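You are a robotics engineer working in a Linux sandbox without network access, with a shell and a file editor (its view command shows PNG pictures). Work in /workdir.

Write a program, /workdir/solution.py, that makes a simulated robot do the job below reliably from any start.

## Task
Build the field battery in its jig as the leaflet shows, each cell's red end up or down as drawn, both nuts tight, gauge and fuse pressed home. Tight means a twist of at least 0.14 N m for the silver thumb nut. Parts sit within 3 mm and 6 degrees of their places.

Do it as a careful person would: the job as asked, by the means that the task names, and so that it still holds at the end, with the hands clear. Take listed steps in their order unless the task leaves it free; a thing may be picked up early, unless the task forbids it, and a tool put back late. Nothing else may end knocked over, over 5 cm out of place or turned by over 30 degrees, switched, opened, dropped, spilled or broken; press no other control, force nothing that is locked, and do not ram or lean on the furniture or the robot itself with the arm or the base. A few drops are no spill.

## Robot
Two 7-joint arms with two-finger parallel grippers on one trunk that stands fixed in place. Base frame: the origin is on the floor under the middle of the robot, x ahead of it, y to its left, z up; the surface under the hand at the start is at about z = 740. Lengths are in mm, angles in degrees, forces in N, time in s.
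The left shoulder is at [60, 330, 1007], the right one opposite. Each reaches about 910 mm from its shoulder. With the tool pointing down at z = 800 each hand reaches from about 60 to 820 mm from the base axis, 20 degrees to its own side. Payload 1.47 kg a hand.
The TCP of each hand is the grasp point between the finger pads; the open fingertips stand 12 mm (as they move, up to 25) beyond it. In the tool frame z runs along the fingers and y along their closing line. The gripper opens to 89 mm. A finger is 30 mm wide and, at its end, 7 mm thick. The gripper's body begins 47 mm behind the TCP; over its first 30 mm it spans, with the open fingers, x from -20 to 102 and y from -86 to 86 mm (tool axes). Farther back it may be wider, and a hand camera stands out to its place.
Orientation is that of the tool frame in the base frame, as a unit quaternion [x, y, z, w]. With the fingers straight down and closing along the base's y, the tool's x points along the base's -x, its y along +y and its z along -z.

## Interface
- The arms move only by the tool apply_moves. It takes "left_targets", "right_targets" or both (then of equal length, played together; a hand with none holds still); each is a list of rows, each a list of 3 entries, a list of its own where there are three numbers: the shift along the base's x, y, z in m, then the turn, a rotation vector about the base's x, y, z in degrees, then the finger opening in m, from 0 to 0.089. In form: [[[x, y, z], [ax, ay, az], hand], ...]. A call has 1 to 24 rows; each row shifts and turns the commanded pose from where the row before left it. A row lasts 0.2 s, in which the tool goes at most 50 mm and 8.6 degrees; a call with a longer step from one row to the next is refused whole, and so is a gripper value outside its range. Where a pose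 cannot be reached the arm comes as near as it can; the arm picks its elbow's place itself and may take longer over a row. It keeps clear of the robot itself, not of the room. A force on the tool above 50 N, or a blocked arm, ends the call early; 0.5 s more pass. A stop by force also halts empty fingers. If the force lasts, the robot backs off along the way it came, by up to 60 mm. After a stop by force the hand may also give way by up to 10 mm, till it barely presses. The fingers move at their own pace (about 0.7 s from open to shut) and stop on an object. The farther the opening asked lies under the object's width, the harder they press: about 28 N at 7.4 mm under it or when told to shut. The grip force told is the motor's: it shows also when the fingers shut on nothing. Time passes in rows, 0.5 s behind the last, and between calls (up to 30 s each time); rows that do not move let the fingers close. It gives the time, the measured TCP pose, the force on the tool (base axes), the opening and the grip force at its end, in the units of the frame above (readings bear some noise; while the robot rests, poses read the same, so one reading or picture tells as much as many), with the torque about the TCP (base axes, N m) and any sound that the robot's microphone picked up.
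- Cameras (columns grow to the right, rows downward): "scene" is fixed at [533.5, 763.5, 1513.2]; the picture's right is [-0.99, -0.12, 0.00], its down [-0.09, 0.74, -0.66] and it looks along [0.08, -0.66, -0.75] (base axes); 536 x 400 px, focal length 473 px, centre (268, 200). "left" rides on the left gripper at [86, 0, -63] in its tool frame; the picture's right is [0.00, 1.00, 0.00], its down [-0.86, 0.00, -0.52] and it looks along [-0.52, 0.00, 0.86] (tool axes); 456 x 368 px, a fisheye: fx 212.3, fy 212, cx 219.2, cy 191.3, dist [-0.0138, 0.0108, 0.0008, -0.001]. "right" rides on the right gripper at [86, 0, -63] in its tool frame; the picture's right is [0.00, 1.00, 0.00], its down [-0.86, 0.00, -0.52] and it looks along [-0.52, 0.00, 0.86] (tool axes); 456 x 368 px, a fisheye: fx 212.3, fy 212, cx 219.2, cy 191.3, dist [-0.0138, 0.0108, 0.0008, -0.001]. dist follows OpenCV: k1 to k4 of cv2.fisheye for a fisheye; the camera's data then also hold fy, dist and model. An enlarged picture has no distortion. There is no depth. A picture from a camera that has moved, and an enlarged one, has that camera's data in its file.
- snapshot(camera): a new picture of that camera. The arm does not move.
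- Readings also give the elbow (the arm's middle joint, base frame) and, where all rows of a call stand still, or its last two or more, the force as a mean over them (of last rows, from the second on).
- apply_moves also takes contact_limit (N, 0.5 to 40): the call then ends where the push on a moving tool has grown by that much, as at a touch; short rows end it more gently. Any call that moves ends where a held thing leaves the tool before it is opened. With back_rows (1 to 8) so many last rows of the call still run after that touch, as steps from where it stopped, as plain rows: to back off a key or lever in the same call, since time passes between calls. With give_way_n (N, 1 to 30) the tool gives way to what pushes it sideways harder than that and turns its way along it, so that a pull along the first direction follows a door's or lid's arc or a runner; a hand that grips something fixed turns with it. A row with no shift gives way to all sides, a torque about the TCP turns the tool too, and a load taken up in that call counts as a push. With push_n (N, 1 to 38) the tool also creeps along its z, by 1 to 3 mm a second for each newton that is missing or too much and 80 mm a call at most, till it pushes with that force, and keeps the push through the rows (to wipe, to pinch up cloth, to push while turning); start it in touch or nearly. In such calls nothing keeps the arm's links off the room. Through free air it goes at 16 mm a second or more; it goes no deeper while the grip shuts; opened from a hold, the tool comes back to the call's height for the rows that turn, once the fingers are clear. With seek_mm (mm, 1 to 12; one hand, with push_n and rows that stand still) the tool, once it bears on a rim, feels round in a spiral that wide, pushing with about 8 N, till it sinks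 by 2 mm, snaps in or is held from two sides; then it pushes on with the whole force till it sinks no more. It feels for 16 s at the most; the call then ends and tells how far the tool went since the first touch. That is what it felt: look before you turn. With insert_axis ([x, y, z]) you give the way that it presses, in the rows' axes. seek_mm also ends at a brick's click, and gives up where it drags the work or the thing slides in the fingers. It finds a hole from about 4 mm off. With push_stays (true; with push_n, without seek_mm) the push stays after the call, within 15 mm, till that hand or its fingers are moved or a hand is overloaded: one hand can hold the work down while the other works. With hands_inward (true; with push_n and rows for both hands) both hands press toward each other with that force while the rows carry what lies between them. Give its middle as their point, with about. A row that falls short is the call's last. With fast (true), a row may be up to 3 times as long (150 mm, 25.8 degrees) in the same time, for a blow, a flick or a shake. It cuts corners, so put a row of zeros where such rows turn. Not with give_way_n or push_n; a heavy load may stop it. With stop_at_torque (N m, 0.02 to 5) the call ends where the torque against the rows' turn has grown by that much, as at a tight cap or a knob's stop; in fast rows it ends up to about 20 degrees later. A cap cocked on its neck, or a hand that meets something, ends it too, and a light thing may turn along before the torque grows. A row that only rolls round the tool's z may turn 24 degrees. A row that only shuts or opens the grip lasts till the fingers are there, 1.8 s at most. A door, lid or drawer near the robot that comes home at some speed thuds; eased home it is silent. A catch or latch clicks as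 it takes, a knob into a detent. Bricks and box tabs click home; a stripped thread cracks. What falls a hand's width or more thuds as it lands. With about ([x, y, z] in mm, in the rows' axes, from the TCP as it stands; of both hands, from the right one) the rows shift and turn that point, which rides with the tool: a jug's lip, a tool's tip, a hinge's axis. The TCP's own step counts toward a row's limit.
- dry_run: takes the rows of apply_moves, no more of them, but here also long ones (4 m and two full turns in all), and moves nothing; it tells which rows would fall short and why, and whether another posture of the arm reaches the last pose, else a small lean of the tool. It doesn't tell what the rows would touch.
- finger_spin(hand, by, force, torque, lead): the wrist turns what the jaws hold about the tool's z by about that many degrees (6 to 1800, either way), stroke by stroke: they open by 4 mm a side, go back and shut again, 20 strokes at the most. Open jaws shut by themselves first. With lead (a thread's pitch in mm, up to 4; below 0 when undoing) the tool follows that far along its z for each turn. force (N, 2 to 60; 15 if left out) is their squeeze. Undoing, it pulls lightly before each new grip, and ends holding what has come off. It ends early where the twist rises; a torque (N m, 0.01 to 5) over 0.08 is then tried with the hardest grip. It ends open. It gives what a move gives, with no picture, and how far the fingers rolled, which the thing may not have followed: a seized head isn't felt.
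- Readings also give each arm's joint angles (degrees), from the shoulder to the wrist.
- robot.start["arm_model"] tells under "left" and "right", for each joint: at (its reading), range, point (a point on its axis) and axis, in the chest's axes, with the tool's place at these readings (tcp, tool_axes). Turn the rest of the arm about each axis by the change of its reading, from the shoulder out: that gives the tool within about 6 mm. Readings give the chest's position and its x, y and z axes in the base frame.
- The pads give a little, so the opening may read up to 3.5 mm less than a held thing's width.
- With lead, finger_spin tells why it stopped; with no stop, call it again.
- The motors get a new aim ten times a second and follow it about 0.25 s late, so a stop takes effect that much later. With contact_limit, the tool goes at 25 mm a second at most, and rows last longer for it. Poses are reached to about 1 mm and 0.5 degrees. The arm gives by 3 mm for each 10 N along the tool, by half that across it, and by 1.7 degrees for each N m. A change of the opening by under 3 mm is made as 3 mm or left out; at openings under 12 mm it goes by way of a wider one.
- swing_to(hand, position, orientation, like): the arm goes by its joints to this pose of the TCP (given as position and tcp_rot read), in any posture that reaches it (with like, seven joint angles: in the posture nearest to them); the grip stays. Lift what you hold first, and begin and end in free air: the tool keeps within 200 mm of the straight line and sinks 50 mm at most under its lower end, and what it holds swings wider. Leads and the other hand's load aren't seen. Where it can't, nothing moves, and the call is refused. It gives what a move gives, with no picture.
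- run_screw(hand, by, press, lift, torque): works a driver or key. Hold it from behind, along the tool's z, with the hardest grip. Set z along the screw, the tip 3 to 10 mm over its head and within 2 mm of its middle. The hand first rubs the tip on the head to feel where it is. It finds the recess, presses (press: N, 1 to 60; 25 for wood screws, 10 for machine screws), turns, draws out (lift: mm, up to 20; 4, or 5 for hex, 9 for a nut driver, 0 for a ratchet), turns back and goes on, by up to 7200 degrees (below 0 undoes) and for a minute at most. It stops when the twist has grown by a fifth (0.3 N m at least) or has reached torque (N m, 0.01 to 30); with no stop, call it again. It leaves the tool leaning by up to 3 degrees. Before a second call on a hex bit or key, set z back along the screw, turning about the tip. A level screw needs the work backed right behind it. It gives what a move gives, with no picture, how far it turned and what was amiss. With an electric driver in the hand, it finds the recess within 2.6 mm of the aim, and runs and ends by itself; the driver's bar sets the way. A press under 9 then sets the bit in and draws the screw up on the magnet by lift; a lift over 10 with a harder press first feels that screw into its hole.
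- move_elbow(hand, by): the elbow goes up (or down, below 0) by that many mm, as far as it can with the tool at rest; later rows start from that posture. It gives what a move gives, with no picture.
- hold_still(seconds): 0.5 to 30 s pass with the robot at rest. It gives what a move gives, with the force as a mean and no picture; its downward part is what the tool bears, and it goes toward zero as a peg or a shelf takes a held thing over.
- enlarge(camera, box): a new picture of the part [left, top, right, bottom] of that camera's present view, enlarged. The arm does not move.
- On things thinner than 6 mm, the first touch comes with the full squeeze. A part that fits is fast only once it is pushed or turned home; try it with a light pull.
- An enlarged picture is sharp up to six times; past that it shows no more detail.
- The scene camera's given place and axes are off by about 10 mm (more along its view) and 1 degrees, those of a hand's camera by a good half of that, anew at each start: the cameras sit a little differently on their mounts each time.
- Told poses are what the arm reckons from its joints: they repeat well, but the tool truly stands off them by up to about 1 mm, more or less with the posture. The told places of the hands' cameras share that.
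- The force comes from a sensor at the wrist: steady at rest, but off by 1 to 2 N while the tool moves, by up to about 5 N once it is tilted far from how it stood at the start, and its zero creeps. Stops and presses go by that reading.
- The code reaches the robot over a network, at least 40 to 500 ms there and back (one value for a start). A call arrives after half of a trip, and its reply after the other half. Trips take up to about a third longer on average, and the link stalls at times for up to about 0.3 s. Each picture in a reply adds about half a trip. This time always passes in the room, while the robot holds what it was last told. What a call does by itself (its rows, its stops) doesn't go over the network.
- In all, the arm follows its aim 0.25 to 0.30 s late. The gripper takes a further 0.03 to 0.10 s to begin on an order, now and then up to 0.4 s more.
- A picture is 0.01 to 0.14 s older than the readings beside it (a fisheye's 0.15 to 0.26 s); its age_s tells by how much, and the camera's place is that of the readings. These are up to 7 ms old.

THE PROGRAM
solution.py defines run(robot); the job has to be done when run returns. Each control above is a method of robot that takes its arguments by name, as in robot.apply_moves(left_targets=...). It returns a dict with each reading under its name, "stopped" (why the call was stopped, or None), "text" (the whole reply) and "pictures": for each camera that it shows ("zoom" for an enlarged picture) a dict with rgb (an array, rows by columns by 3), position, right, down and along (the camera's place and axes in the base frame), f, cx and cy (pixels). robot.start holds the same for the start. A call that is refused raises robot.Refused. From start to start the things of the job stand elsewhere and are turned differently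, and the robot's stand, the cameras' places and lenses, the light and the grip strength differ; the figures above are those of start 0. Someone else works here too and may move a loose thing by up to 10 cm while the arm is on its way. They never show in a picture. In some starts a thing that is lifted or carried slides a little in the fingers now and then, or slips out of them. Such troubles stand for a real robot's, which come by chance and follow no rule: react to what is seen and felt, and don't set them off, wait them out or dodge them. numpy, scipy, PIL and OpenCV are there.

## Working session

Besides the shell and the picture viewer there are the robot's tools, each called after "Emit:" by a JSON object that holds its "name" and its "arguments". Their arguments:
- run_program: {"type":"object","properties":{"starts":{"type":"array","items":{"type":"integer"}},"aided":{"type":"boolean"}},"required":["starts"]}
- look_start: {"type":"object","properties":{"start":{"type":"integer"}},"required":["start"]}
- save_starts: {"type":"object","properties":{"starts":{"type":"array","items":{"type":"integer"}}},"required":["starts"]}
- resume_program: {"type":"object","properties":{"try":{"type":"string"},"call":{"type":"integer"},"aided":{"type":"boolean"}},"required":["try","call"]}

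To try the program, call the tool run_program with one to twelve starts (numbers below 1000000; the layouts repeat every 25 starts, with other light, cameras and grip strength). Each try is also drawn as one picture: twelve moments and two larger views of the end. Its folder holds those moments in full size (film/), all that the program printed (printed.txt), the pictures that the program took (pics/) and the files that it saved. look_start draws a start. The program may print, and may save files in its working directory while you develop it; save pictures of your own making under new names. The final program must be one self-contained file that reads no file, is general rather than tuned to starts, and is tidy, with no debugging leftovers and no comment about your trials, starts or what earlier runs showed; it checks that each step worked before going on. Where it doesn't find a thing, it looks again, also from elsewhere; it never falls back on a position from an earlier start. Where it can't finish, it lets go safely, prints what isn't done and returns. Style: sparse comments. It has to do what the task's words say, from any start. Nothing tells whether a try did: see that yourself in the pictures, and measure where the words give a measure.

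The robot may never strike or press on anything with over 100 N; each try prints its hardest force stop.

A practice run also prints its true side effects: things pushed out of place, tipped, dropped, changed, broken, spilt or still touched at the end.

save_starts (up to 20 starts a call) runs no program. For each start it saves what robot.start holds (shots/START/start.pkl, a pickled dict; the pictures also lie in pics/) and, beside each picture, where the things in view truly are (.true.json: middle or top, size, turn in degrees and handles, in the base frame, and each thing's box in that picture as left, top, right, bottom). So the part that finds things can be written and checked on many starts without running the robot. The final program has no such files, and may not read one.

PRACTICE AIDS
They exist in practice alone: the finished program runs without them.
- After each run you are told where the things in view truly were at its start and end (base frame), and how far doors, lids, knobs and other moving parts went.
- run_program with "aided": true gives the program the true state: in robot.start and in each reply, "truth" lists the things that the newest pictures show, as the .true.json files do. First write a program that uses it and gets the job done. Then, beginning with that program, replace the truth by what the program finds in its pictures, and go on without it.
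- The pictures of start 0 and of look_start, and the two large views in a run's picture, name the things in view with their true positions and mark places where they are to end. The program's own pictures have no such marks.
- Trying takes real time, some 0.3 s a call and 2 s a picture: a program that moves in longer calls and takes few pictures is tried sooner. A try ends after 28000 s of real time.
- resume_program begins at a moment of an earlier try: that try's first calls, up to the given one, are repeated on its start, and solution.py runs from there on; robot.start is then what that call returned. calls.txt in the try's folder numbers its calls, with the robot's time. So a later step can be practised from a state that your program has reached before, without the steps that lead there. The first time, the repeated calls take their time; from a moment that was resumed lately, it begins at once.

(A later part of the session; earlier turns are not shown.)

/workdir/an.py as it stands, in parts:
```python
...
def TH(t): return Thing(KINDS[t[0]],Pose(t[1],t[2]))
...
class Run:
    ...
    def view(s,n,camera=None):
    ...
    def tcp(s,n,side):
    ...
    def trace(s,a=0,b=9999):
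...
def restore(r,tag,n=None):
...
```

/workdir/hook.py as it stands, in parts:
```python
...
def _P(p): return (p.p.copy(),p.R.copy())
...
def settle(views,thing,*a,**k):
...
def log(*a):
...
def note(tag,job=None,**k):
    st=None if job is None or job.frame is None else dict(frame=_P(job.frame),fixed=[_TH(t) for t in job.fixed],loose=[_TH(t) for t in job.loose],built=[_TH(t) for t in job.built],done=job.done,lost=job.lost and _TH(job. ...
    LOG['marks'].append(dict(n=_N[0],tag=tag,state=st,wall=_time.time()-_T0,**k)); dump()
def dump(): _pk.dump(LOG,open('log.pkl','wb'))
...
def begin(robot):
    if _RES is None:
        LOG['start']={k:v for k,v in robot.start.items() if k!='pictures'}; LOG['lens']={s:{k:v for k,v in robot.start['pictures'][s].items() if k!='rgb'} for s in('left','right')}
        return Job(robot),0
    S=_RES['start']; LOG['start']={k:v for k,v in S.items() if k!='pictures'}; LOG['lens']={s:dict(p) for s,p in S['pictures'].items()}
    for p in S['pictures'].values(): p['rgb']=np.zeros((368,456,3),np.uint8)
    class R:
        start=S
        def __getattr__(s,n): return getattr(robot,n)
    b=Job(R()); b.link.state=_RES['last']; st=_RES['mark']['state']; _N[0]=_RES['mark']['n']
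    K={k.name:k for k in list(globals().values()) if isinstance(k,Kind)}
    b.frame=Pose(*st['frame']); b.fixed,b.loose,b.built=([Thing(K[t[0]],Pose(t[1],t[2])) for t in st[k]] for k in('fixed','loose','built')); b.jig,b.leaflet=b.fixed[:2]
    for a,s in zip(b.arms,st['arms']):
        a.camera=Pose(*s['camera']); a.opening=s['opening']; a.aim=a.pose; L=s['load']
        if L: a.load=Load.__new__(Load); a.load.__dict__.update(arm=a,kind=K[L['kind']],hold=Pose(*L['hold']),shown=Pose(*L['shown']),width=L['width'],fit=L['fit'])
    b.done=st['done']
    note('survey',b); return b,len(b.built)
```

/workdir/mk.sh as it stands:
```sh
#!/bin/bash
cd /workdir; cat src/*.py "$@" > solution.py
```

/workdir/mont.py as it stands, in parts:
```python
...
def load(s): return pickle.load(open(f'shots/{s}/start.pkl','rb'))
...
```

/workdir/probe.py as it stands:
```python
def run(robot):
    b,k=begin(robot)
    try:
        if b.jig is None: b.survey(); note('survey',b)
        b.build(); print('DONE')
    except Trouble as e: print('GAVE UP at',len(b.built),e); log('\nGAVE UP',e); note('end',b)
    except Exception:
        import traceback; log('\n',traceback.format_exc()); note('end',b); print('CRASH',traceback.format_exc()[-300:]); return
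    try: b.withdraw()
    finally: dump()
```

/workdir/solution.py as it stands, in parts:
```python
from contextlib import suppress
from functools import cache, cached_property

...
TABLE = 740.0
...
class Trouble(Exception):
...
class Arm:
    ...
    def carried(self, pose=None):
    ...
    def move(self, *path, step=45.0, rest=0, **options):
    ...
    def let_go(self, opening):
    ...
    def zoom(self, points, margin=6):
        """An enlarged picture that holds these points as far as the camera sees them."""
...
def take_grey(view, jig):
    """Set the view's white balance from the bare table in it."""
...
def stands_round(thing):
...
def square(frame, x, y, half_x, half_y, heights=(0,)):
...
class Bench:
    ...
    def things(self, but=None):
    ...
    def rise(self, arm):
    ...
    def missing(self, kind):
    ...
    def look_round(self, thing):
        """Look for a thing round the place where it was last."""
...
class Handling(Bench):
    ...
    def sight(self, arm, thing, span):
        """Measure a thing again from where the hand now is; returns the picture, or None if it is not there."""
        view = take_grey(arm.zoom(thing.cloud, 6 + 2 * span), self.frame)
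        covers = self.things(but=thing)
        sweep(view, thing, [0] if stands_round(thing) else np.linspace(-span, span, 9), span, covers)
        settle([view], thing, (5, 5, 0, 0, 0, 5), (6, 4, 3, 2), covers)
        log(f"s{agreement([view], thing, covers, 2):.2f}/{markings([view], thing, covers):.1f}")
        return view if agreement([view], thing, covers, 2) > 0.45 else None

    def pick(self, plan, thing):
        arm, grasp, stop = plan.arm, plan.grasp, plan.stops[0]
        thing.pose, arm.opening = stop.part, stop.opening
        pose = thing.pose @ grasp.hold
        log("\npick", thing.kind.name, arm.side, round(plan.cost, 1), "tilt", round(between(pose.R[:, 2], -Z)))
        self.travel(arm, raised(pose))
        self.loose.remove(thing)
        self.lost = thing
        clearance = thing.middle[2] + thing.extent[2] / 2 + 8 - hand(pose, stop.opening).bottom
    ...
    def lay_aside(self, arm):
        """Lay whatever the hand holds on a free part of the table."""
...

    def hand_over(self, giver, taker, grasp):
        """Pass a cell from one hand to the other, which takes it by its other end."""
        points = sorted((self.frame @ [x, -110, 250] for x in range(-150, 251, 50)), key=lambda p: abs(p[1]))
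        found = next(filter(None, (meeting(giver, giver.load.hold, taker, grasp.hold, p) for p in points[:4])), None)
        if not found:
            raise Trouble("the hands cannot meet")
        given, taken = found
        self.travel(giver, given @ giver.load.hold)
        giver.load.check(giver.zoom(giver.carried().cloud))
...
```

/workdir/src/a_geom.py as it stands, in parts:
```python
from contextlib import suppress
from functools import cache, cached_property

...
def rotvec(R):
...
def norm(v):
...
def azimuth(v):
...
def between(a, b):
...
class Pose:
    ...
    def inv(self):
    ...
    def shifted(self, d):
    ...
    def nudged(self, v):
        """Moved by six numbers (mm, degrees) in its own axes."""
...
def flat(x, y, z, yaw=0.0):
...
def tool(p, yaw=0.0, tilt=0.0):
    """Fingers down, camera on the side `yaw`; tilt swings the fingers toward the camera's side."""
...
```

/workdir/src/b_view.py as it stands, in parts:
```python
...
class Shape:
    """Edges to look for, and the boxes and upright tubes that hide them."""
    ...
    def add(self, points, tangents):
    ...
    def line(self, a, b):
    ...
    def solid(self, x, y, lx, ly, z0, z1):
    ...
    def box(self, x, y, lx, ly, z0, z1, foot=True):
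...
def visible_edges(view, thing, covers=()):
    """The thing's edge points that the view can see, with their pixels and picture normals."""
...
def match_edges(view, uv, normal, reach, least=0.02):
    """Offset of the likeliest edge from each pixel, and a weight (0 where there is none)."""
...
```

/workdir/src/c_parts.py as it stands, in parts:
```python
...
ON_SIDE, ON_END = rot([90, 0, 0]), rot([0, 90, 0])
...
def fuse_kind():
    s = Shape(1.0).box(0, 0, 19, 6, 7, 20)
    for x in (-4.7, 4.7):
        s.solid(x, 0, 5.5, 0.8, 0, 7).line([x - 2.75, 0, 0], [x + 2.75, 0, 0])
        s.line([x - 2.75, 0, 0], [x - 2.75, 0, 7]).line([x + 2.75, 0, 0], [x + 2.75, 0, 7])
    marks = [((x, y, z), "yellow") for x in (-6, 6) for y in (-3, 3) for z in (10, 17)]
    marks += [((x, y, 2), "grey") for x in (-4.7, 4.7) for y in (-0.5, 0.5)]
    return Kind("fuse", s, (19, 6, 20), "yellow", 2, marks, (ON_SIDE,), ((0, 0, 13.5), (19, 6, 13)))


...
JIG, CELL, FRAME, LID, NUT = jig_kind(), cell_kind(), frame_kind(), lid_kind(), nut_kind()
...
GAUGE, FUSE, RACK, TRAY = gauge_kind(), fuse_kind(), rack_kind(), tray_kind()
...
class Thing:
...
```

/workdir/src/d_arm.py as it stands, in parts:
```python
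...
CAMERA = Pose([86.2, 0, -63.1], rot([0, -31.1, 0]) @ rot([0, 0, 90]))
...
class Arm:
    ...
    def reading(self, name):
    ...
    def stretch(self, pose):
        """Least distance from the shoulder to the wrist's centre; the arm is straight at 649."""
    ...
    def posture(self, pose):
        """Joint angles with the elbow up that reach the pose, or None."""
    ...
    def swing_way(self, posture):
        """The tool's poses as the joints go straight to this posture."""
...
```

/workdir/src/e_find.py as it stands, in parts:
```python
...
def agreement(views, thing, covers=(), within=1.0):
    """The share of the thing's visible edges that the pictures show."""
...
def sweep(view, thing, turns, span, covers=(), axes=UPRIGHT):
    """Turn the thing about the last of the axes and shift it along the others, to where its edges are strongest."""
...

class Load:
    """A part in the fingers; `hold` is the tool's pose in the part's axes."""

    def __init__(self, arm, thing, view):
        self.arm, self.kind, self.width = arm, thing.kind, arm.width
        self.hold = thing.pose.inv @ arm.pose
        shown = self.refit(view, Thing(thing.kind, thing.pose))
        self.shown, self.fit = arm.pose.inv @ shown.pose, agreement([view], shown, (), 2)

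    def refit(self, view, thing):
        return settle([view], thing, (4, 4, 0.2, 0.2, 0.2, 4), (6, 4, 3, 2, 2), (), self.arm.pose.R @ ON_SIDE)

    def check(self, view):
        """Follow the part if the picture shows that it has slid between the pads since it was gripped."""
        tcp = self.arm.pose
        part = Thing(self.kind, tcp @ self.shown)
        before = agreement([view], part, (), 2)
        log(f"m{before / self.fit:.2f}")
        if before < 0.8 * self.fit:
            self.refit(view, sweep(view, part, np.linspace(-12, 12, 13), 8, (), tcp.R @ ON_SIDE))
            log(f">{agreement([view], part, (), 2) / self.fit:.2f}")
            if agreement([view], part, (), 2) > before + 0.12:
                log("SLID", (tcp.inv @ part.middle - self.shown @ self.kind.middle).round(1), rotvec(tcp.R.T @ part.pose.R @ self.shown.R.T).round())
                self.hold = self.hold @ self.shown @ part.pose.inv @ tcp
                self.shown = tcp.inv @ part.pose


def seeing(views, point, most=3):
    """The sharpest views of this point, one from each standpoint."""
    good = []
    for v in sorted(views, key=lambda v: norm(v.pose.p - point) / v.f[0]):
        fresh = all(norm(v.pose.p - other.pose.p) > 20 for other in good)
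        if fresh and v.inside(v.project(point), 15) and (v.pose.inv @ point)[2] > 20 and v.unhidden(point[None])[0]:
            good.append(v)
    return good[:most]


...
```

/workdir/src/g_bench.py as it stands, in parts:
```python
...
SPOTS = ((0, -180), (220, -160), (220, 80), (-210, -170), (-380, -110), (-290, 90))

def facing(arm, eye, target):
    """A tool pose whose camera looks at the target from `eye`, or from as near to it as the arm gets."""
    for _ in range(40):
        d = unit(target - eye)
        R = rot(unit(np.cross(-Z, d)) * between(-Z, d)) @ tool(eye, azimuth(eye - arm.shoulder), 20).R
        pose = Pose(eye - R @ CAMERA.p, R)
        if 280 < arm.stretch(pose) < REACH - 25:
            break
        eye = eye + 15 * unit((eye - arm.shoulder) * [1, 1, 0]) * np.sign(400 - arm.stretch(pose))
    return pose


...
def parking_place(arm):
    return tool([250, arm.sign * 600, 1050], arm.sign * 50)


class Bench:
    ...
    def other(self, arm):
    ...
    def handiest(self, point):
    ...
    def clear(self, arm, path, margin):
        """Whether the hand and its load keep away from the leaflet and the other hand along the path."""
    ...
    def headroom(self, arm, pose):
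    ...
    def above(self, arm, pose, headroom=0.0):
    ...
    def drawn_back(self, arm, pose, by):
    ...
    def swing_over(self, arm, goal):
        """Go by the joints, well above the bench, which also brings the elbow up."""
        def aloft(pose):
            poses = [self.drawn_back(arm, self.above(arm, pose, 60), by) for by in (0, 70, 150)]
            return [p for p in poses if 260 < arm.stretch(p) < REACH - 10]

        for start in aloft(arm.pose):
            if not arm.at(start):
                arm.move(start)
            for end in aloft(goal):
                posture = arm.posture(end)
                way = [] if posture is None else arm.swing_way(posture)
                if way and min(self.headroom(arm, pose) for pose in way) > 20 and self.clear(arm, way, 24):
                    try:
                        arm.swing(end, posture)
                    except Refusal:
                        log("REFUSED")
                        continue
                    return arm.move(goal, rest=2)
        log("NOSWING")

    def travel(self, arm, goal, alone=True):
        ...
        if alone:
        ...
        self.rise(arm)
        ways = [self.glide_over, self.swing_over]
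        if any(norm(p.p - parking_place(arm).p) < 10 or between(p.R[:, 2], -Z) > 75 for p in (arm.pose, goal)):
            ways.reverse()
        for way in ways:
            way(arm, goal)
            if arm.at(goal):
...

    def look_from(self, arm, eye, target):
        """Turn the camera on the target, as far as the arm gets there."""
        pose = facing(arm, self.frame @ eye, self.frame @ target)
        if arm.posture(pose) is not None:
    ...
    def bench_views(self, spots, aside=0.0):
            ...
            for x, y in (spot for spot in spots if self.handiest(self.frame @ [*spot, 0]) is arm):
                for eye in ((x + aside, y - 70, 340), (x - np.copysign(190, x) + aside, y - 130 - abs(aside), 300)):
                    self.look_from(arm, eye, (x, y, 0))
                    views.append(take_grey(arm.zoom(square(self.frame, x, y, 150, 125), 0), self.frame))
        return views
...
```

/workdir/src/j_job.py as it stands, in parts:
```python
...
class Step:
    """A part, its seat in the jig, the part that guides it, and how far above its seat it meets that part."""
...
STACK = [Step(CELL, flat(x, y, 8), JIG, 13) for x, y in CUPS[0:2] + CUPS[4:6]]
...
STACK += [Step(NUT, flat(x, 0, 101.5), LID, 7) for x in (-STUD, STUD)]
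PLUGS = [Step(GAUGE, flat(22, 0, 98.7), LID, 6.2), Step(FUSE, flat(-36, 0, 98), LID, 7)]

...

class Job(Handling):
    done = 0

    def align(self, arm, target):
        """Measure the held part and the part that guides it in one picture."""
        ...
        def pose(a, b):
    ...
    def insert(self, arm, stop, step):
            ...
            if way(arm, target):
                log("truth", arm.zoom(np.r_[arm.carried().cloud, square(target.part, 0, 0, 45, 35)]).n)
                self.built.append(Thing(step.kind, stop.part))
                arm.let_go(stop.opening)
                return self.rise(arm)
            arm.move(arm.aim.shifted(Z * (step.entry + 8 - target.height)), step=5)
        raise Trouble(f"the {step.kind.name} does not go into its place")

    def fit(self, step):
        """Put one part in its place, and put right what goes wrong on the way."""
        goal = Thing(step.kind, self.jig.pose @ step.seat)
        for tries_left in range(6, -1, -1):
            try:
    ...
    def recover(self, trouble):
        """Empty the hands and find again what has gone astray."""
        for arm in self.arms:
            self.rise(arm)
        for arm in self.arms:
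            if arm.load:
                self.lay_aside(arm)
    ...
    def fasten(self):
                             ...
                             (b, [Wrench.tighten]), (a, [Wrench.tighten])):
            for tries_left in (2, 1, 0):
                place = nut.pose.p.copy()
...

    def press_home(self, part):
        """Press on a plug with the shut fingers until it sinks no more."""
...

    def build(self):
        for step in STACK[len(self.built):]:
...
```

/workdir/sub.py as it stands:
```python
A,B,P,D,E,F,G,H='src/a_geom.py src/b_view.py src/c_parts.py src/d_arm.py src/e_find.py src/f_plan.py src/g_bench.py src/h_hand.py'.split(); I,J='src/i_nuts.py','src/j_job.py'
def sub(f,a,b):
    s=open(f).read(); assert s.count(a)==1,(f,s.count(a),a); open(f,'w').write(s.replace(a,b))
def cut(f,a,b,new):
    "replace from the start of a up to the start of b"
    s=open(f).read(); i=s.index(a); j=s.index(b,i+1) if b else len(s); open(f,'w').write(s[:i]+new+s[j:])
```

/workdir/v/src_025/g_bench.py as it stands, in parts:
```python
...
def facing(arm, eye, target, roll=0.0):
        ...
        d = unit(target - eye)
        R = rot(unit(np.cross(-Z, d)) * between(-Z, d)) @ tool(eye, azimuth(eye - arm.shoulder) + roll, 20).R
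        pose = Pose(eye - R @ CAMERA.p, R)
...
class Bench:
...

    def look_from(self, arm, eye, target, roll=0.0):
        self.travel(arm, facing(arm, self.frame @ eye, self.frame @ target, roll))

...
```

```bash
cd /workdir && cat > t31.py <<'EOF'
from an import *
r=Run(27,31)
for n0,n1,side in((56,59,0),(21,24,0)):
  b=restore(r,'survey',n0); a=b.arms[side]; goal=r.tcp(n1,a.side); a.opening=34; print(a.pose,goal,b.other(a).pose)
  for by in(0,70,150):
    e=b.drawn_back(a,b.above(a,goal,60),by); q=a.posture(e); W=a.swing_way(q) if q is not None else []; print(a.stretch(e),q,W and min(b.headroom(a,p) for p in W),W and b.clear(a,W,24))
r.trace(96,104)
EOF
python t31.py | cut -c1-200
```

```text
[249.3, -600.0, 1049.6] [163.2, -75.9, 0.0] [459.0, 158.0, 895.3] [-160.7, -70.2, -13.7] [250.1, 600.2, 1049.9] [163.0, 76.1, 0.2]
543.4132967198383 [51.   24.29 -0.21 89.43 -0.4  56.43  3.82] 6.552241574942286 True
499.81266279670564 [ 55.06  11.69  -0.33 102.49  -1.23  56.04   8.16] 6.387694559370061 True
459.56976945670954 [ 60.5   -1.34  -0.08 113.13  -2.4   58.59  14.31] -0.5645941294030763 True
[546.7, -195.7, 909.2] [-152.7, -13.9, -51.4] [547.4, -46.7, 938.8] [142.0, 52.6, 33.4] [250.9, 599.2, 1049.5] [-162.9, -75.8, -0.2]
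445.68632169054086 [ 47.45   9.4   -8.08 114.01 -41.85  48.77  25.18] 8.42858035401514 True
404.3583473201485 [ 45.69  -3.02  -0.54 123.67 -41.8   54.5   28.1 ] 8.42858035401514 True
370.43828725173455 [ 47.88 -16.43   5.02 131.53 -37.63  62.61  29.33] 8.42858035401514 True
96 apply l 2 d=0.0,0.0,0.0 w=0 g=6  > 599.1,250.2,802.3 F=0.2,0.0,0.4 M=-0.02,0.03,0.00 w=18.4 g=27.5 
97 enlarge
98 apply l 3 d=0.0,0.0,20.0 w=0 g=6  > 598.1,250.2,822.1 F=0.4,0.1,-0.7 M=-0.03,0.06,0.00 w=18.4 g=27.8 
99 apply l 6 d=-0.6,0.0,107.7 w=0 g=6  > 598.3,250.4,929.7 F=0.3,0.3,-0.6 M=-0.05,0.05,-0.01 w=18.4 g=27.3 
100 apply l 2 d=0.1,0.1,60.0 w=0 g=6  > 597.8,250.7,989.3 F=0.4,0.4,-0.7 M=-0.07,0.06,-0.01 w=18.4 g=27.9 
101 swing l 0 d=0.0,0.0,0.0 w=0 g=0  > 446.1,81.0,1049.8 F=0.5,-0.3,-0.3 M=0.01,-0.02,-0.10 w=18.4 g=28.3 
102 apply l 6 d=140.1,-54.8,-59.8 w=0 g=6  > 586.2,25.8,990.2 F=0.4,-0.1,-0.2 M=0.04,-0.04,-0.07 w=18.4 g=28.2 
103 enlarge
104 apply r 2 d=-58.2,38.8,28.2 w=0 g=34  > 192.1,-560.8,1077.7 F=0.3,0.1,-0.3 M=-0.01,0.04,-0.01 w=34.0 g=0.1 
```

```bash
cd /workdir && cat > /tmp/e5.py <<'EOF'
from sub import *
cut(P,"    s = Shape(1.0).box(0, 0, 19, 6, 7, 20)","    marks = [((x, y, z), \"yellow\")",'''    s = Shape(1.0).box(0, 0, 18.8, 4.5, 6.5, 19.4)
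    for x in (-4.6, 4.6):
        s.solid(x, 0, 5.4, 0.8, 0, 6.5).line([x - 2.7, 0, 0], [x + 2.7, 0, 0])
        s.line([x - 2.7, 0, 0], [x - 2.7, 0, 6.5]).line([x + 2.7, 0, 0], [x + 2.7, 0, 6.5])
''')
sub(P,"(ON_SIDE,), ((0, 0, 13.5), (19, 6, 13)))","(ON_SIDE,), ((0, 0, 13), (19, 6, 13)))")
sub(J,"Step(FUSE, flat(-36, 0, 98), LID, 7)","Step(FUSE, flat(-36, 0, 98), LID, 6.5)")
sub(A,"from functools import","from copy import copy\nfrom functools import")
cut(E,"class Load:","def seeing(",'''def as_seen(view, thing):
    """A copy of the thing's kind whose edges are those that the view shows of it."""
    P, uv, normal = visible_edges(view, thing)
    offset, weight = match_edges(view, uv, normal, 6)
    axes = view.pose.R[:, :2].T @ thing.pose.R
    pixel = (view.pose.inv @ thing.pose @ P)[:, 2] / view.f[0]
    points, tangents = P + (normal * (offset * pixel)[:, None]) @ axes, np.c_[normal[:, 1], -normal[:, 0]] @ axes
    kind = copy(thing.kind)
    kind.shape = Shape().add(points[weight > 0.4], tangents[weight > 0.4])
    return kind


class Load:
    """A part in the fingers; `hold` is the tool's pose in the part's axes."""

    def __init__(self, arm, thing, view):
        self.arm, self.kind, self.width = arm, thing.kind, arm.width
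        self.hold, self.look = thing.pose.inv @ arm.pose, as_seen(view, thing)

    def check(self, view):
        """Follow the part if the picture shows that it has slid between the pads since it was gripped."""
        tcp = self.arm.pose
        part, axes = Thing(self.look, tcp @ self.hold.inv), tcp.R @ ON_SIDE
        before = agreement([view], part, (), 2)
        log(f"m{before:.2f}")
        if before < 0.7:
            settle([view], sweep(view, part, np.linspace(-12, 12, 13), 8, (), axes), (4, 4, 0.2, 0.2, 0.2, 4), axes=axes)
            log(f">{agreement([view], part, (), 2):.2f}")
            if agreement([view], part, (), 2) > before + 0.15:
                log("SLID", (tcp.inv @ part.middle - self.hold.inv @ self.kind.middle).round(1), rotvec(tcp.R.T @ part.pose.R @ self.hold.R).round())
                self.hold = part.pose.inv @ tcp


''')
sub(G,"tool([250, arm.sign * 600, 1050], arm.sign * 50)","tool([260, arm.sign * 630, 1120], arm.sign * 50)")
sub(G,"for pose in way) > 20 and","for pose in way) > 10 and")
sub(G,"def facing(arm, eye, target):","def facing(arm, eye, target, roll):")
sub(G,"tool(eye, azimuth(eye - arm.shoulder), 20).R","tool(eye, azimuth(eye - arm.shoulder) + roll, 20).R")
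sub(G,"def look_from(self, arm, eye, target):","def look_from(self, arm, eye, target, roll=0.0):")
sub(G,"facing(arm, self.frame @ eye, self.frame @ target)","facing(arm, self.frame @ eye, self.frame @ target, roll)")
sub(G,'''                for eye in ((x + aside, y - 70, 340), (x - np.copysign(190, x) + aside, y - 130 - abs(aside), 300)):
                    self.look_from(arm, eye, (x, y, 0))
''','''                side = np.copysign(1, x)
                for dx, dy, z, roll in ((aside, -70, 340, 0), (aside - 190 * side, -130 - abs(aside), 300, 70 * side)):
                    self.look_from(arm, (x + dx, y + dy, z), (x, y, 0), roll)
''')
sub(G,'''        ways = [self.glide_over, self.swing_over]
        if any(norm(p.p - parking_place(arm).p) < 10 or between(p.R[:, 2], -Z) > 75 for p in (arm.pose, goal)):
            ways.reverse()
        for way in ways:
''','''        awkward = abs(arm.reading("joint angles")[2]) > 60
        awkward |= any(norm(p.p - parking_place(arm).p) < 10 or between(p.R[:, 2], -Z) > 75 for p in (arm.pose, goal))
        for way in (self.swing_over, self.glide_over) if awkward else (self.glide_over, self.swing_over):
''')
s=open('hook.py').read()
s=s.replace("shown=_P(a.load.shown),width=a.load.width,fit=a.load.fit","width=a.load.width").replace("shown=Pose(*L['shown']),width=L['width'],fit=L['fit']","look=K[L['kind']],width=L['width']")
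open('hook.py','w').write(s)
EOF
python /tmp/e5.py; cat > t32.py <<'EOF'
from an import *
import dev
got=[]; dev.log=lambda *a: got.append(a)
class FA: pass
OUT={}; SYN={}; rng=np.random.default_rng(0)
for run,s in [(27,26),(27,30),(27,31),(27,48),(25,8),(25,20),(25,15),(25,7),(25,11)]:
    r=Run(run,s); L=None
    for i,f in enumerate(r.fits):
        if tuple(f['slack'] or ())==(4,4,.2,.2,.2,4) and r.fits[i-1]['views']==f['views'] and tuple(r.fits[i-1]['slack'])!=(4,4,.2,.2,.2,4):
            n=f['views'][0]; v=r.view(n); t=TH(f['before']); a=FA(); a.pose=v.tcp; a.width=r.V[n]['width']
            if t.kind in(FUSE,GAUGE): settle([v],t,(5,5,0,0,0,5),(6,4,3,2))
            L=Load(a,t,v); h0=L.hold
            for m in [m for m in r.V if n<m<n+40 and r.V[m]['side']==v.side][:3]:
                if abs(r.V[m]['width']-a.width)>1.5: break
                w=r.view(m); a.pose=w.tcp; got.clear(); L.hold=h0; L.check(w); OUT.setdefault(t.kind.name,[]).append(float(got[0][0][1:]))
                if len(got)>2: print(run,s,m,t.kind.name,got)
                d=rng.uniform(1.5,4); L.hold=h0@Pose([0,0,d]); L.check(w); e=L.hold.inv@t.kind.middle-h0.inv@t.kind.middle; SYN.setdefault(t.kind.name,[]).append(norm(e))
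for k,v in OUT.items(): print(k,len(v),np.percentile(v,[0,10,50,90]),'syn err',np.percentile(SYN[k],[50,75,90,100]))
EOF
python t32.py; cat > t33.py <<'EOF'
from an import *
class R: start=load(0)
for fr in (flat(707,-21,740,-102.7),flat(657,-171,740,-102.7),flat(707,79,740,-102.7),flat(585,414,740,-57.7)):
    b=Job(R); b.frame=fr; o=[]
    for aside in (0,60,-60):
      for x,y in SPOTS:
        a=b.handiest(fr@[x,y,0]); side=np.copysign(1,x)
        for dx,dy,z,roll in((aside,-70,340,0),(aside-190*side,-130-abs(aside),300,70*side)):
            p=facing(a,fr@[x+dx,y+dy,z],fr@[x,y,0],roll); q=a.posture(p); sh=norm((p@CAMERA.p)-fr@[x+dx,y+dy,z])
            if q is None or abs(q[4])>75 or q[5]<10 or sh>60: o.append(f"{aside} {x},{y} {a.side[0]} r{roll:.0f} {None if q is None else q.round().astype(int).tolist()} {sh:.0f}")
    print(fr,len(o),*o[:9],sep='\n  ')
a=b.arms[0]; print(a.posture(parking_place(a)))
EOF
python t33.py
```

```text
25 20 466 nut [('m0.55',), ('>0.80',), ('SLID', array([-1.1,  0.1, -1.9]), array([-0., -5., -0.]))]
25 7 173 cell [('m0.59',), ('>0.90',), ('SLID', array([1.8, 0. , 0.5]), array([0., 1., 0.]))]
cell 161 [0.59 0.84 0.92 0.96] syn err [1.54 2.67 3.83 9.62]
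fuse 21 [0.6  0.78 0.89 0.94] syn err [ 2.48  3.04  6.43 14.17]
frame 11 [0.97 0.97 0.98 0.99] syn err [1.73 2.66 3.38 3.7 ]
red block 15 [0.85 0.87 0.94 0.95] syn err [2.92 4.35 5.57 6.83]
blue block 15 [0.82 0.86 0.96 0.97] syn err [0.08 0.12 0.64 3.28]
black block 15 [0.71 0.78 0.89 0.95] syn err [ 1.    2.09  4.05 12.14]
lid 23 [0.86 0.89 0.93 0.98] syn err [2.69 3.06 3.75 3.89]
nut 30 [0.55 0.84 0.92 0.94] syn err [1.13 1.87 3.16 6.2 ]
gauge 15 [0.89 0.92 0.95 0.97] syn err [0.46 0.74 2.4  2.77]
[707.0, -21.0, 740.0] [-0.0, -0.0, -102.7]
  2
  60 0,-180 l r70 [30, -22, 6, 149, -19, 25, 103] 75
  60 220,-160 r r0 [15, -32, -2, 151, 5, 39, -3] 75
[657.0, -171.0, 740.0] [-0.0, -0.0, -102.7]
  4
  0 220,-160 r r0 [-1, -38, 1, 151, -2, 51, 1] 90
  60 0,-180 r r0 [25, -32, 0, 151, 1, 38, -1] 75
  60 220,-160 r r0 [-11, -40, -3, 152, 10, 52, -5] 90
  -60 220,-160 r r0 [8, -37, 4, 149, -14, 54, 7] 75
[707.0, 79.0, 740.0] [-0.0, -0.0, -102.7]
  2
  60 0,-180 l r70 [20, -30, 0, 151, 0, 33, 87] 75
  -60 -210,-170 l r-70 [4, -27, 0, 150, 1, 32, -87] 75
[585.0, 414.0, 740.0] [0.0, 0.0, -57.7]
  18
  0 0,-180 l r0 [9, -38, 3, 149, -8, 56, 4] 90
  0 0,-180 l r70 [-12, -38, -3, 149, 9, 61, 80] 150
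  0 220,-160 l r70 [26, -19, 7, 147, -38, 33, 118] 105
  0 -210,-170 l r0 [-32, -47, 0, 153, 0, 63, 0] 120
  0 -380,-110 l r0 [-60, -35, -2, 150, 6, 48, -3] 75
  0 -380,-110 l r-70 [-42, -39, 4, 150, -12, 55, -78] 90
  60 0,-180 l r70 [18, -31, 6, 152, -23, 56, 105] 195
  60 220,80 l r70 [21, -3, -4, 135, -77, 30, 152] 0
  60 -210,-170 l r0 [-18, -43, 4, 150, -11, 65, 5] 120
[-56.36 -21.78  -0.01 113.29  -0.    88.49  -6.35]
```

```bash
cd /workdir && cat > /tmp/e6.py <<'EOF'
from sub import *
cut(E,"        tcp = self.arm.pose\n        part, axes","def seeing(",'''        tcp = self.arm.pose
        held, axes = tcp @ self.hold.inv, tcp.R @ ON_SIDE

        def merit(part):
            moved = norm(part.middle - held @ self.kind.middle) + norm(rotvec(part.pose.R @ held.R.T)) / 3
            return agreement([view], part, (), 1.5) - 0.01 * moved

        before = merit(Thing(self.look, held))
        log(f"m{before:.2f}")
        if before < 0.85:
            starts = [Thing(self.look, held.shifted(-Z * drop)) for drop in np.arange(-3, 9, 0.75)]
            starts += [Thing(self.look, tcp.nudged([0, 0, 0, 0, turn, 0]) @ self.hold.inv) for turn in range(-12, 13, 2)]
            best = max((settle([view], part, (1, 1, 0.1, 0.1, 0.1, 1.5), (6, 4, 3, 2), (), axes) for part in starts), key=merit)
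            if merit(best) > before + 0.1:
                log("SLID", round(merit(best), 2), (tcp.R.T @ (best.middle - held @ self.kind.middle)).round(1), rotvec(tcp.R.T @ best.pose.R @ self.hold.R).round())
                self.hold = best.pose.inv @ tcp


''')
s=open('t32.py').read()
s=s.replace("if len(got)>2:","if len(got)>1:").replace("L.hold=h0@Pose([0,0,d]); L.check(w); e=","L.hold=h0@Pose(w.tcp.R.T@Z*-d); L.check(w); e=").replace("SYN.setdefault(t.kind.name,[]).append(norm(e))","SYN.setdefault(t.kind.name,[]).append(norm(e))\n                L.hold=h0.nudged([0,0,0,0,rng.choice([-1,1])*rng.uniform(3,8),0]); L.check(w); ROT.setdefault(t.kind.name,[]).append([norm(L.hold.inv.p-h0.inv.p),norm(rotvec(L.hold.R@h0.R.T))])").replace("SYN={};","SYN={}; ROT={};").replace("np.percentile(SYN[k],[50,75,90,100]))","np.percentile(SYN[k],[50,75,90,100]),'rot',np.percentile(ROT[k],[50,90],axis=0).T.ravel())").replace(",(25,15),(25,7),(25,11)",",(25,7)")
open('t32.py','w').write(s)
EOF
python /tmp/e6.py; time python t32.py
```

```text
27 26 164 fuse [('m0.77',), ('SLID', 0.91, array([ 0.1,  0.1, -0.2]), array([ 0.,  0., -0.]))]
27 30 152 fuse [('m0.72',), ('SLID', 0.85, array([-0.2, -0. ,  0.1]), array([-0.,  1., -0.]))]
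27 48 170 fuse [('m0.83',), ('SLID', 0.94, array([-0.2, -0.1,  0.3]), array([-0., -0.,  0.]))]
25 8 77 cell [('m0.68',), ('SLID', 0.8, array([-0.7,  0. , -0.2]), array([ 0., -2.,  0.]))]
25 8 264 cell [('m0.70',), ('SLID', 0.86, array([-0.4, -0. ,  0. ]), array([-0.,  0.,  0.]))]
25 8 433 nut [('m0.59',), ('SLID', 0.92, array([-0.2, -0. , -0.4]), array([ 0., -0.,  0.]))]
25 8 754 gauge [('m0.82',), ('SLID', 0.95, array([-0.5, -0.1,  0.6]), array([-0., -0.,  0.]))]
25 20 466 nut [('m0.43',), ('SLID', 0.72, array([-0.,  0., -2.]), array([0., 1., 0.]))]
25 20 907 fuse [('m0.52',), ('SLID', 0.74, array([3.3, 0. , 0.2]), array([-0.,  0., -0.]))]
25 7 173 cell [('m0.48',), ('SLID', 0.8, array([1.1, 0.1, 0.9]), array([ 0.,  1., -0.]))]
25 7 175 cell [('m0.57',), ('SLID', 0.79, array([0.8, 0.1, 1. ]), array([ 0.,  0., -0.]))]
25 7 180 cell [('m0.63',), ('SLID', 0.8, array([0.3, 0.1, 0.6]), array([ 0., -0.,  0.]))]
25 7 427 nut [('m0.64',), ('SLID', 0.82, array([-0.6, -0. ,  0.8]), array([-0., -2., -0.]))]
cell 106 [0.48 0.77 0.89 0.94] syn err [0.28 0.51 0.93 2.28] rot [0.22 0.96 0.17 3.18]
fuse 15 [0.52 0.65 0.83 0.92] syn err [0.8  1.65 2.01 4.08] rot [0.86 3.22 2.63 5.31]
frame 6 [0.96 0.96 0.96 0.97] syn err [0.07 0.1  0.12 0.13] rot [0.04 0.07 0.03 0.04]
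red block 9 [0.83 0.85 0.91 0.92] syn err [0.65 0.83 1.07 1.56] rot [0.19 0.7  0.16 0.58]
blue block 9 [0.83 0.85 0.95 0.96] syn err [0.12 0.16 0.22 0.23] rot [0.13 0.28 0.1  0.57]
black block 9 [0.69 0.72 0.79 0.93] syn err [0.1  0.32 0.7  1.91] rot [0.69 3.15 0.66 1.62]
lid 6 [0.89 0.9  0.94 0.96] syn err [0.25 0.33 0.55 0.75] rot [0.13 0.26 0.09 0.15]
nut 18 [0.43 0.62 0.87 0.93] syn err [0.83 1.06 1.39 2.71] rot [0.33 1.54 0.4  1.88]
gauge 6 [0.82 0.83 0.86 0.9 ] syn err [0.49 0.83 1.01 1.16] rot [0.79 1.27 0.75 1.2 ]
real	1m19.380s
user	1m19.366s
sys	0m0.178s
```

```bash
cd /workdir && cat > /tmp/e7.py <<'EOF'
from sub import *
sub(A,"from functools import cache, cached_property","from functools import cache, cached_property, partial")
cut(H,"        view = take_grey(arm.zoom(thing.cloud, 6 + 2 * span)","    def pick(",'''        view, covers = take_grey(arm.zoom(thing.cloud, 6 + 2 * span), self.frame), self.things(but=thing)
        turns = [0] if stands_round(thing) else np.linspace(-span, span, 9)
        seen = sweep(view, Thing(thing.kind, thing.pose), turns, span, covers)
        settle([view], seen, (5, 5, 0, 0, 0, 5), (6, 4, 3, 2), covers)
        log(f"s{agreement([view], seen, covers, 2):.2f}")
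        if agreement([view], seen, covers, 2) < 0.45:
            return None
        thing.pose = seen.pose
        return view

''')
sub(J,'''class Job(Handling):
    done = 0

''','''def persist(action, *arguments):
    """Try an action up to three times."""
    for _ in range(2):
        try:
            return action(*arguments)
        except Trouble as trouble:
            log("\\nTROUBLE", trouble)
            continue
    return action(*arguments)


class Job(Handling):
''')
sub(J,'''                log("truth", arm.zoom(np.r_[arm.carried().cloud, square(target.part, 0, 0, 45, 35)]).n)
                self.built.append(Thing(step.kind, stop.part))
                arm.let_go(stop.opening)
                return self.rise(arm)
''','''                self.built.append(Thing(step.kind, stop.part))
                arm.let_go(stop.opening)
                self.rise(arm)
                return self.confirm(arm, self.built[-1])
''')
sub(J,'''    def fit(self, step):''','''    def confirm(self, arm, part):
        """Look whether a part has stayed where it was put; if it does not show, whether it lies near by."""
        place = part.pose
        if not self.sight(arm, part, 2):
            log("UNSEEN")
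            self.built.remove(part)
            self.look_round(part)
            if not self.missing(part.kind):
                raise Trouble(f"the {part.kind.name} did not stay in its place")
            self.built.append(part)
        part.pose = place

    def fit(self, step):''')
sub(J,"for tries_left in range(6, -1, -1):","for tries_left in range(5, -1, -1):")
cut(J,"            for tries_left in (2, 1, 0):","    def press_home",'''            persist(self.work_nut, nut, actions)

''')
cut(J,"    def build(self):",None,'''    def plug(self, step):
        self.fit(step)
        persist(self.press_home, self.built[-1])

    def inspect(self):
        arm = self.handiest(self.frame.p)
        self.look_from(arm, (0, -90, 290), (0, 0, 95))
        for part in self.built[-4:]:
            if not self.sight(arm, part, 2):
                raise Trouble(f"the {part.kind.name} does not show in its place")

    def tasks(self):
        return [("finding the parts", self.survey),
                *((step.kind.name, partial(self.fit, step)) for step in STACK),
                ("tightening the nuts", self.fasten),
                *((step.kind.name, partial(self.plug, step)) for step in PLUGS),
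                ("the last look", self.inspect)]

    def withdraw(self):
        """Put down what the hands still hold and take them clear."""
        for action in (self.rise, self.empty, self.park) if self.frame else ():
            for arm in self.arms:
                with suppress(Trouble):
                    action(arm)


def run(robot):
    job = Job(robot)
    tasks = job.tasks()
    for done, (_, task) in enumerate(tasks):
        try:
            task()
        except Exception as trouble:
            print(f"Stopped: {trouble}. Not done: {', '.join(name for name, _ in tasks[done:])}.")
            break
    else:
        print("The battery is built.")
    job.withdraw()
''')
sub(J,'''        for arm in self.arms:
            if arm.load:
                self.lay_aside(arm)
        lost,''','''        for arm in self.arms:
            self.empty(arm)
        lost,''')
sub(H,'''    def hand_over(self''','''    def empty(self, arm):
        """Lay the hand's load aside or, failing that, set it down right below."""
        if arm.load:
            with suppress(Trouble):
                self.lay_aside(arm)
        if arm.load:
            arm.move(arm.pose.shifted(Z * (TABLE - 3 - arm.carried().bottom)), step=4, contact_limit=3)
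            arm.let_go(arm.width + 12)
            self.rise(arm)

    def hand_over(self''')
s=open('hook.py').read()
s=s.replace("done=job.done","done=getattr(job,'done',0)").replace("return b,len(b.built)","return b,b.done")
open('hook.py','w').write(s)
open('probe.py','w').write('''def run(robot):
    b,k=begin(robot)
    try:
        for i,(name,task) in list(enumerate(b.tasks()))[k:]:
            if i==19: log('\\nlast')
            task(); b.done=i+1; note('survey' if i==0 else f'step{i}',b)
        print('DONE')
    except Trouble as e: print('GAVE UP at',len(b.built),e); log('\\nGAVE UP',e); note('end',b)
    except Exception:
        import traceback; log('\\n',traceback.format_exc()); note('end',b); print('CRASH',traceback.format_exc()[-300:]); return
    try: b.withdraw()
    finally: dump()
''')
EOF
python /tmp/e7.py; ./mk.sh hook.py probe.py; python -m pyflakes solution.py 2>&1| head; python -c "
import ast;ast.parse(open('/workdir/solution.py').read())"; sed -n '/^def persist/,$p' src/j_job.py | sed -n '1,12p;75,140p'
```

```text
python3.13: No module named pyflakes
def persist(action, *arguments):
    """Try an action up to three times."""
    for _ in range(2):
        try:
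            return action(*arguments)
        except Trouble as trouble:
            log("\nTROUBLE", trouble)
            continue
    return action(*arguments)


class Job(Handling):
        arm.bear_down(19, target.over(-4).p[2])
        if target.height > target.entry - 2.5:
            arm.play(arm.still(2), push_n=19, seek_mm=2, insert_axis=[0, 0, -1])
            log("SEEK", (arm.pose.p - target.over(0).p).round(1))
        return target.height < 2.5 and arm.is_anchored(2.5)

    def insert(self, arm, stop, step):
        target = Target(arm, stop.part, next(t for t in self.things() if t.kind is step.guide), step.entry)
        way = self.over_studs if step.kind in (FRAME, LID) else self.push_in if step in PLUGS else self.drop_in
        for _ in range(3):
            if way != self.over_studs:
                self.travel(arm, self.above(arm, target.over(step.entry + 20)))
            if way(arm, target):
                self.built.append(Thing(step.kind, stop.part))
                arm.let_go(stop.opening)
                self.rise(arm)
                return self.confirm(arm, self.built[-1])
            arm.move(arm.aim.shifted(Z * (step.entry + 8 - target.height)), step=5)
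        raise Trouble(f"the {step.kind.name} does not go into its place")

    def confirm(self, arm, part):
        """Look whether a part has stayed where it was put; if it does not show, whether it lies near by."""
        place = part.pose
        if not self.sight(arm, part, 2):
            log("UNSEEN")
            self.built.remove(part)
            self.look_round(part)
            if not self.missing(part.kind):
                raise Trouble(f"the {part.kind.name} did not stay in its place")
            self.built.append(part)
        part.pose = place

    def fit(self, step):
        """Put one part in its place, and put right what goes wrong on the way."""
        goal = Thing(step.kind, self.jig.pose @ step.seat)
        for tries_left in range(5, -1, -1):
            try:
                found = self.choose(goal)
                if not found:
                    thing, plan = self.detour(goal)
                    self.pick(plan, thing)
                    self.put_down(plan.arm, plan.stops[1])
                    continue
                thing, (first, *rest) = found
                last = rest[0] if rest else first
                self.pick(first, thing)
                if rest:
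                    self.hand_over(first.arm, last.arm, last.grasp)
                return self.insert(last.arm, last.stops[-1], step)
            except Trouble as trouble:
                log("\nTROUBLE", trouble)
                note("trouble", self)
                if not tries_left:
                    raise
                self.recover(trouble)
        raise Trouble(f"the {step.kind.name} does not get to its place")

    def recover(self, trouble):
        """Empty the hands and find again what has gone astray."""
        for arm in self.arms:
            self.rise(arm)
        for arm in self.arms:
            self.empty(arm)
        lost, self.lost = getattr(trouble, "part", self.lost), None
        if lost:
            self.look_round(lost)
```

```bash
cd /workdir && ./mk.sh hook.py probe.py && python -c "import ast;ast.parse(open('solution.py').read())" && wc -l solution.py src/*.py && cat hook.py probe.py
```

```text
  2004 solution.py
    79 src/a_geom.py
   208 src/b_view.py
   179 src/c_parts.py
   217 src/d_arm.py
   285 src/e_find.py
   192 src/f_plan.py
   219 src/g_bench.py
   179 src/h_hand.py
   113 src/i_nuts.py
   263 src/j_job.py
  3938 total


import pickle as _pk, time as _time
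LOG=dict(views=[],fits=[],calls=[],marks=[]); _N=[0]; _T0=_time.time()
def _P(p): return (p.p.copy(),p.R.copy())
def _TH(t): return (t.kind.name,)+_P(t.pose)
_call=Link.call
def _hcall(self,name,**a):
    _N[0]+=1
    try: r=_call(self,name,**a)
    except Trouble as e:
        LOG['calls'].append(dict(n=_N[0],name=name,args=a,refused=str(e))); raise
    LOG['calls'].append(dict(n=_N[0],name=name,args=a,reply={k:v for k,v in r.items() if k not in('pictures','arm_model')})); return r
Link.call=_hcall
_view=Arm.view
def _hview(self,pic):
    v=_view(self,pic)
    if pic is not self.lens:
        v.n=_N[0]; LOG['views'].append(dict(n=v.n,side=self.side,pic={k:x for k,x in pic.items() if k!='rgb'},tcp=_P(self.pose),width=self.width,camera=_P(self.camera)))
    return v
Arm.view=_hview
_settle=settle; _QUIET=[0]
def settle(views,thing,*a,**k):
    b=_TH(thing); r=_settle(views,thing,*a,**k)
    if not _QUIET[0]:
        cov=k.get('covers',a[2] if len(a)>2 else ())
        LOG['fits'].append(dict(at=_N[0],views=[v.n for v in views],before=b,after=_TH(thing),covers=[_TH(c) for c in cov if c is not thing],slack=a[0] if a else k.get('slack')))
    return r
_find=find
def find(*a,**k):
    _QUIET[0]+=1
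    try: return _find(*a,**k)
    finally: _QUIET[0]-=1
def log(*a):
    LOG['text']=LOG.get('text','')+' '.join(str(x) for x in a)+' '
    if a and str(a[0]).startswith('\n'): LOG['text']+=f'@{_N[0]} '
def note(tag,job=None,**k):
    st=None if job is None or job.frame is None else dict(frame=_P(job.frame),fixed=[_TH(t) for t in job.fixed],loose=[_TH(t) for t in job.loose],built=[_TH(t) for t in job.built],done=getattr(job,'done',0),lost=job.lost and _TH(job.lost),arms=[dict(camera=_P(a.camera),opening=a.opening,load=a.load and dict(kind=a.load.kind.name,hold=_P(a.load.hold),width=a.load.width)) for a in job.arms])
    LOG['marks'].append(dict(n=_N[0],tag=tag,state=st,wall=_time.time()-_T0,**k)); dump()
def dump(): _pk.dump(LOG,open('log.pkl','wb'))
_RES=None
def begin(robot):
    if _RES is None:
        LOG['start']={k:v for k,v in robot.start.items() if k!='pictures'}; LOG['lens']={s:{k:v for k,v in robot.start['pictures'][s].items() if k!='rgb'} for s in('left','right')}
        return Job(robot),0
    S=_RES['start']; LOG['start']={k:v for k,v in S.items() if k!='pictures'}; LOG['lens']={s:dict(p) for s,p in S['pictures'].items()}
    for p in S['pictures'].values(): p['rgb']=np.zeros((368,456,3),np.uint8)
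    class R:
        start=S
        def __getattr__(s,n): return getattr(robot,n)
    b=Job(R()); b.link.state=_RES['last']; st=_RES['mark']['state']; _N[0]=_RES['mark']['n']
    K={k.name:k for k in list(globals().values()) if isinstance(k,Kind)}
    b.frame=Pose(*st['frame']); b.fixed,b.loose,b.built=([Thing(K[t[0]],Pose(t[1],t[2])) for t in st[k]] for k in('fixed','loose','built')); b.jig,b.leaflet=b.fixed[:2]
    for a,s in zip(b.arms,st['arms']):
        a.camera=Pose(*s['camera']); a.opening=s['opening']; a.aim=a.pose; L=s['load']
        if L: a.load=Load.__new__(Load); a.load.__dict__.update(arm=a,kind=K[L['kind']],hold=Pose(*L['hold']),look=K[L['kind']],width=L['width'])
    b.done=st['done']
    note('survey',b); return b,b.done
def run(robot):
    b,k=begin(robot)
    try:
        for i,(name,task) in list(enumerate(b.tasks()))[k:]:
            if i==19: log('\nlast')
            task(); b.done=i+1; note('survey' if i==0 else f'step{i}',b)
        print('DONE')
    except Trouble as e: print('GAVE UP at',len(b.built),e); log('\nGAVE UP',e); note('end',b)
    except Exception:
        import traceback; log('\n',traceback.format_exc()); note('end',b); print('CRASH',traceback.format_exc()[-300:]); return
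    try: b.withdraw()
    finally: dump()
```

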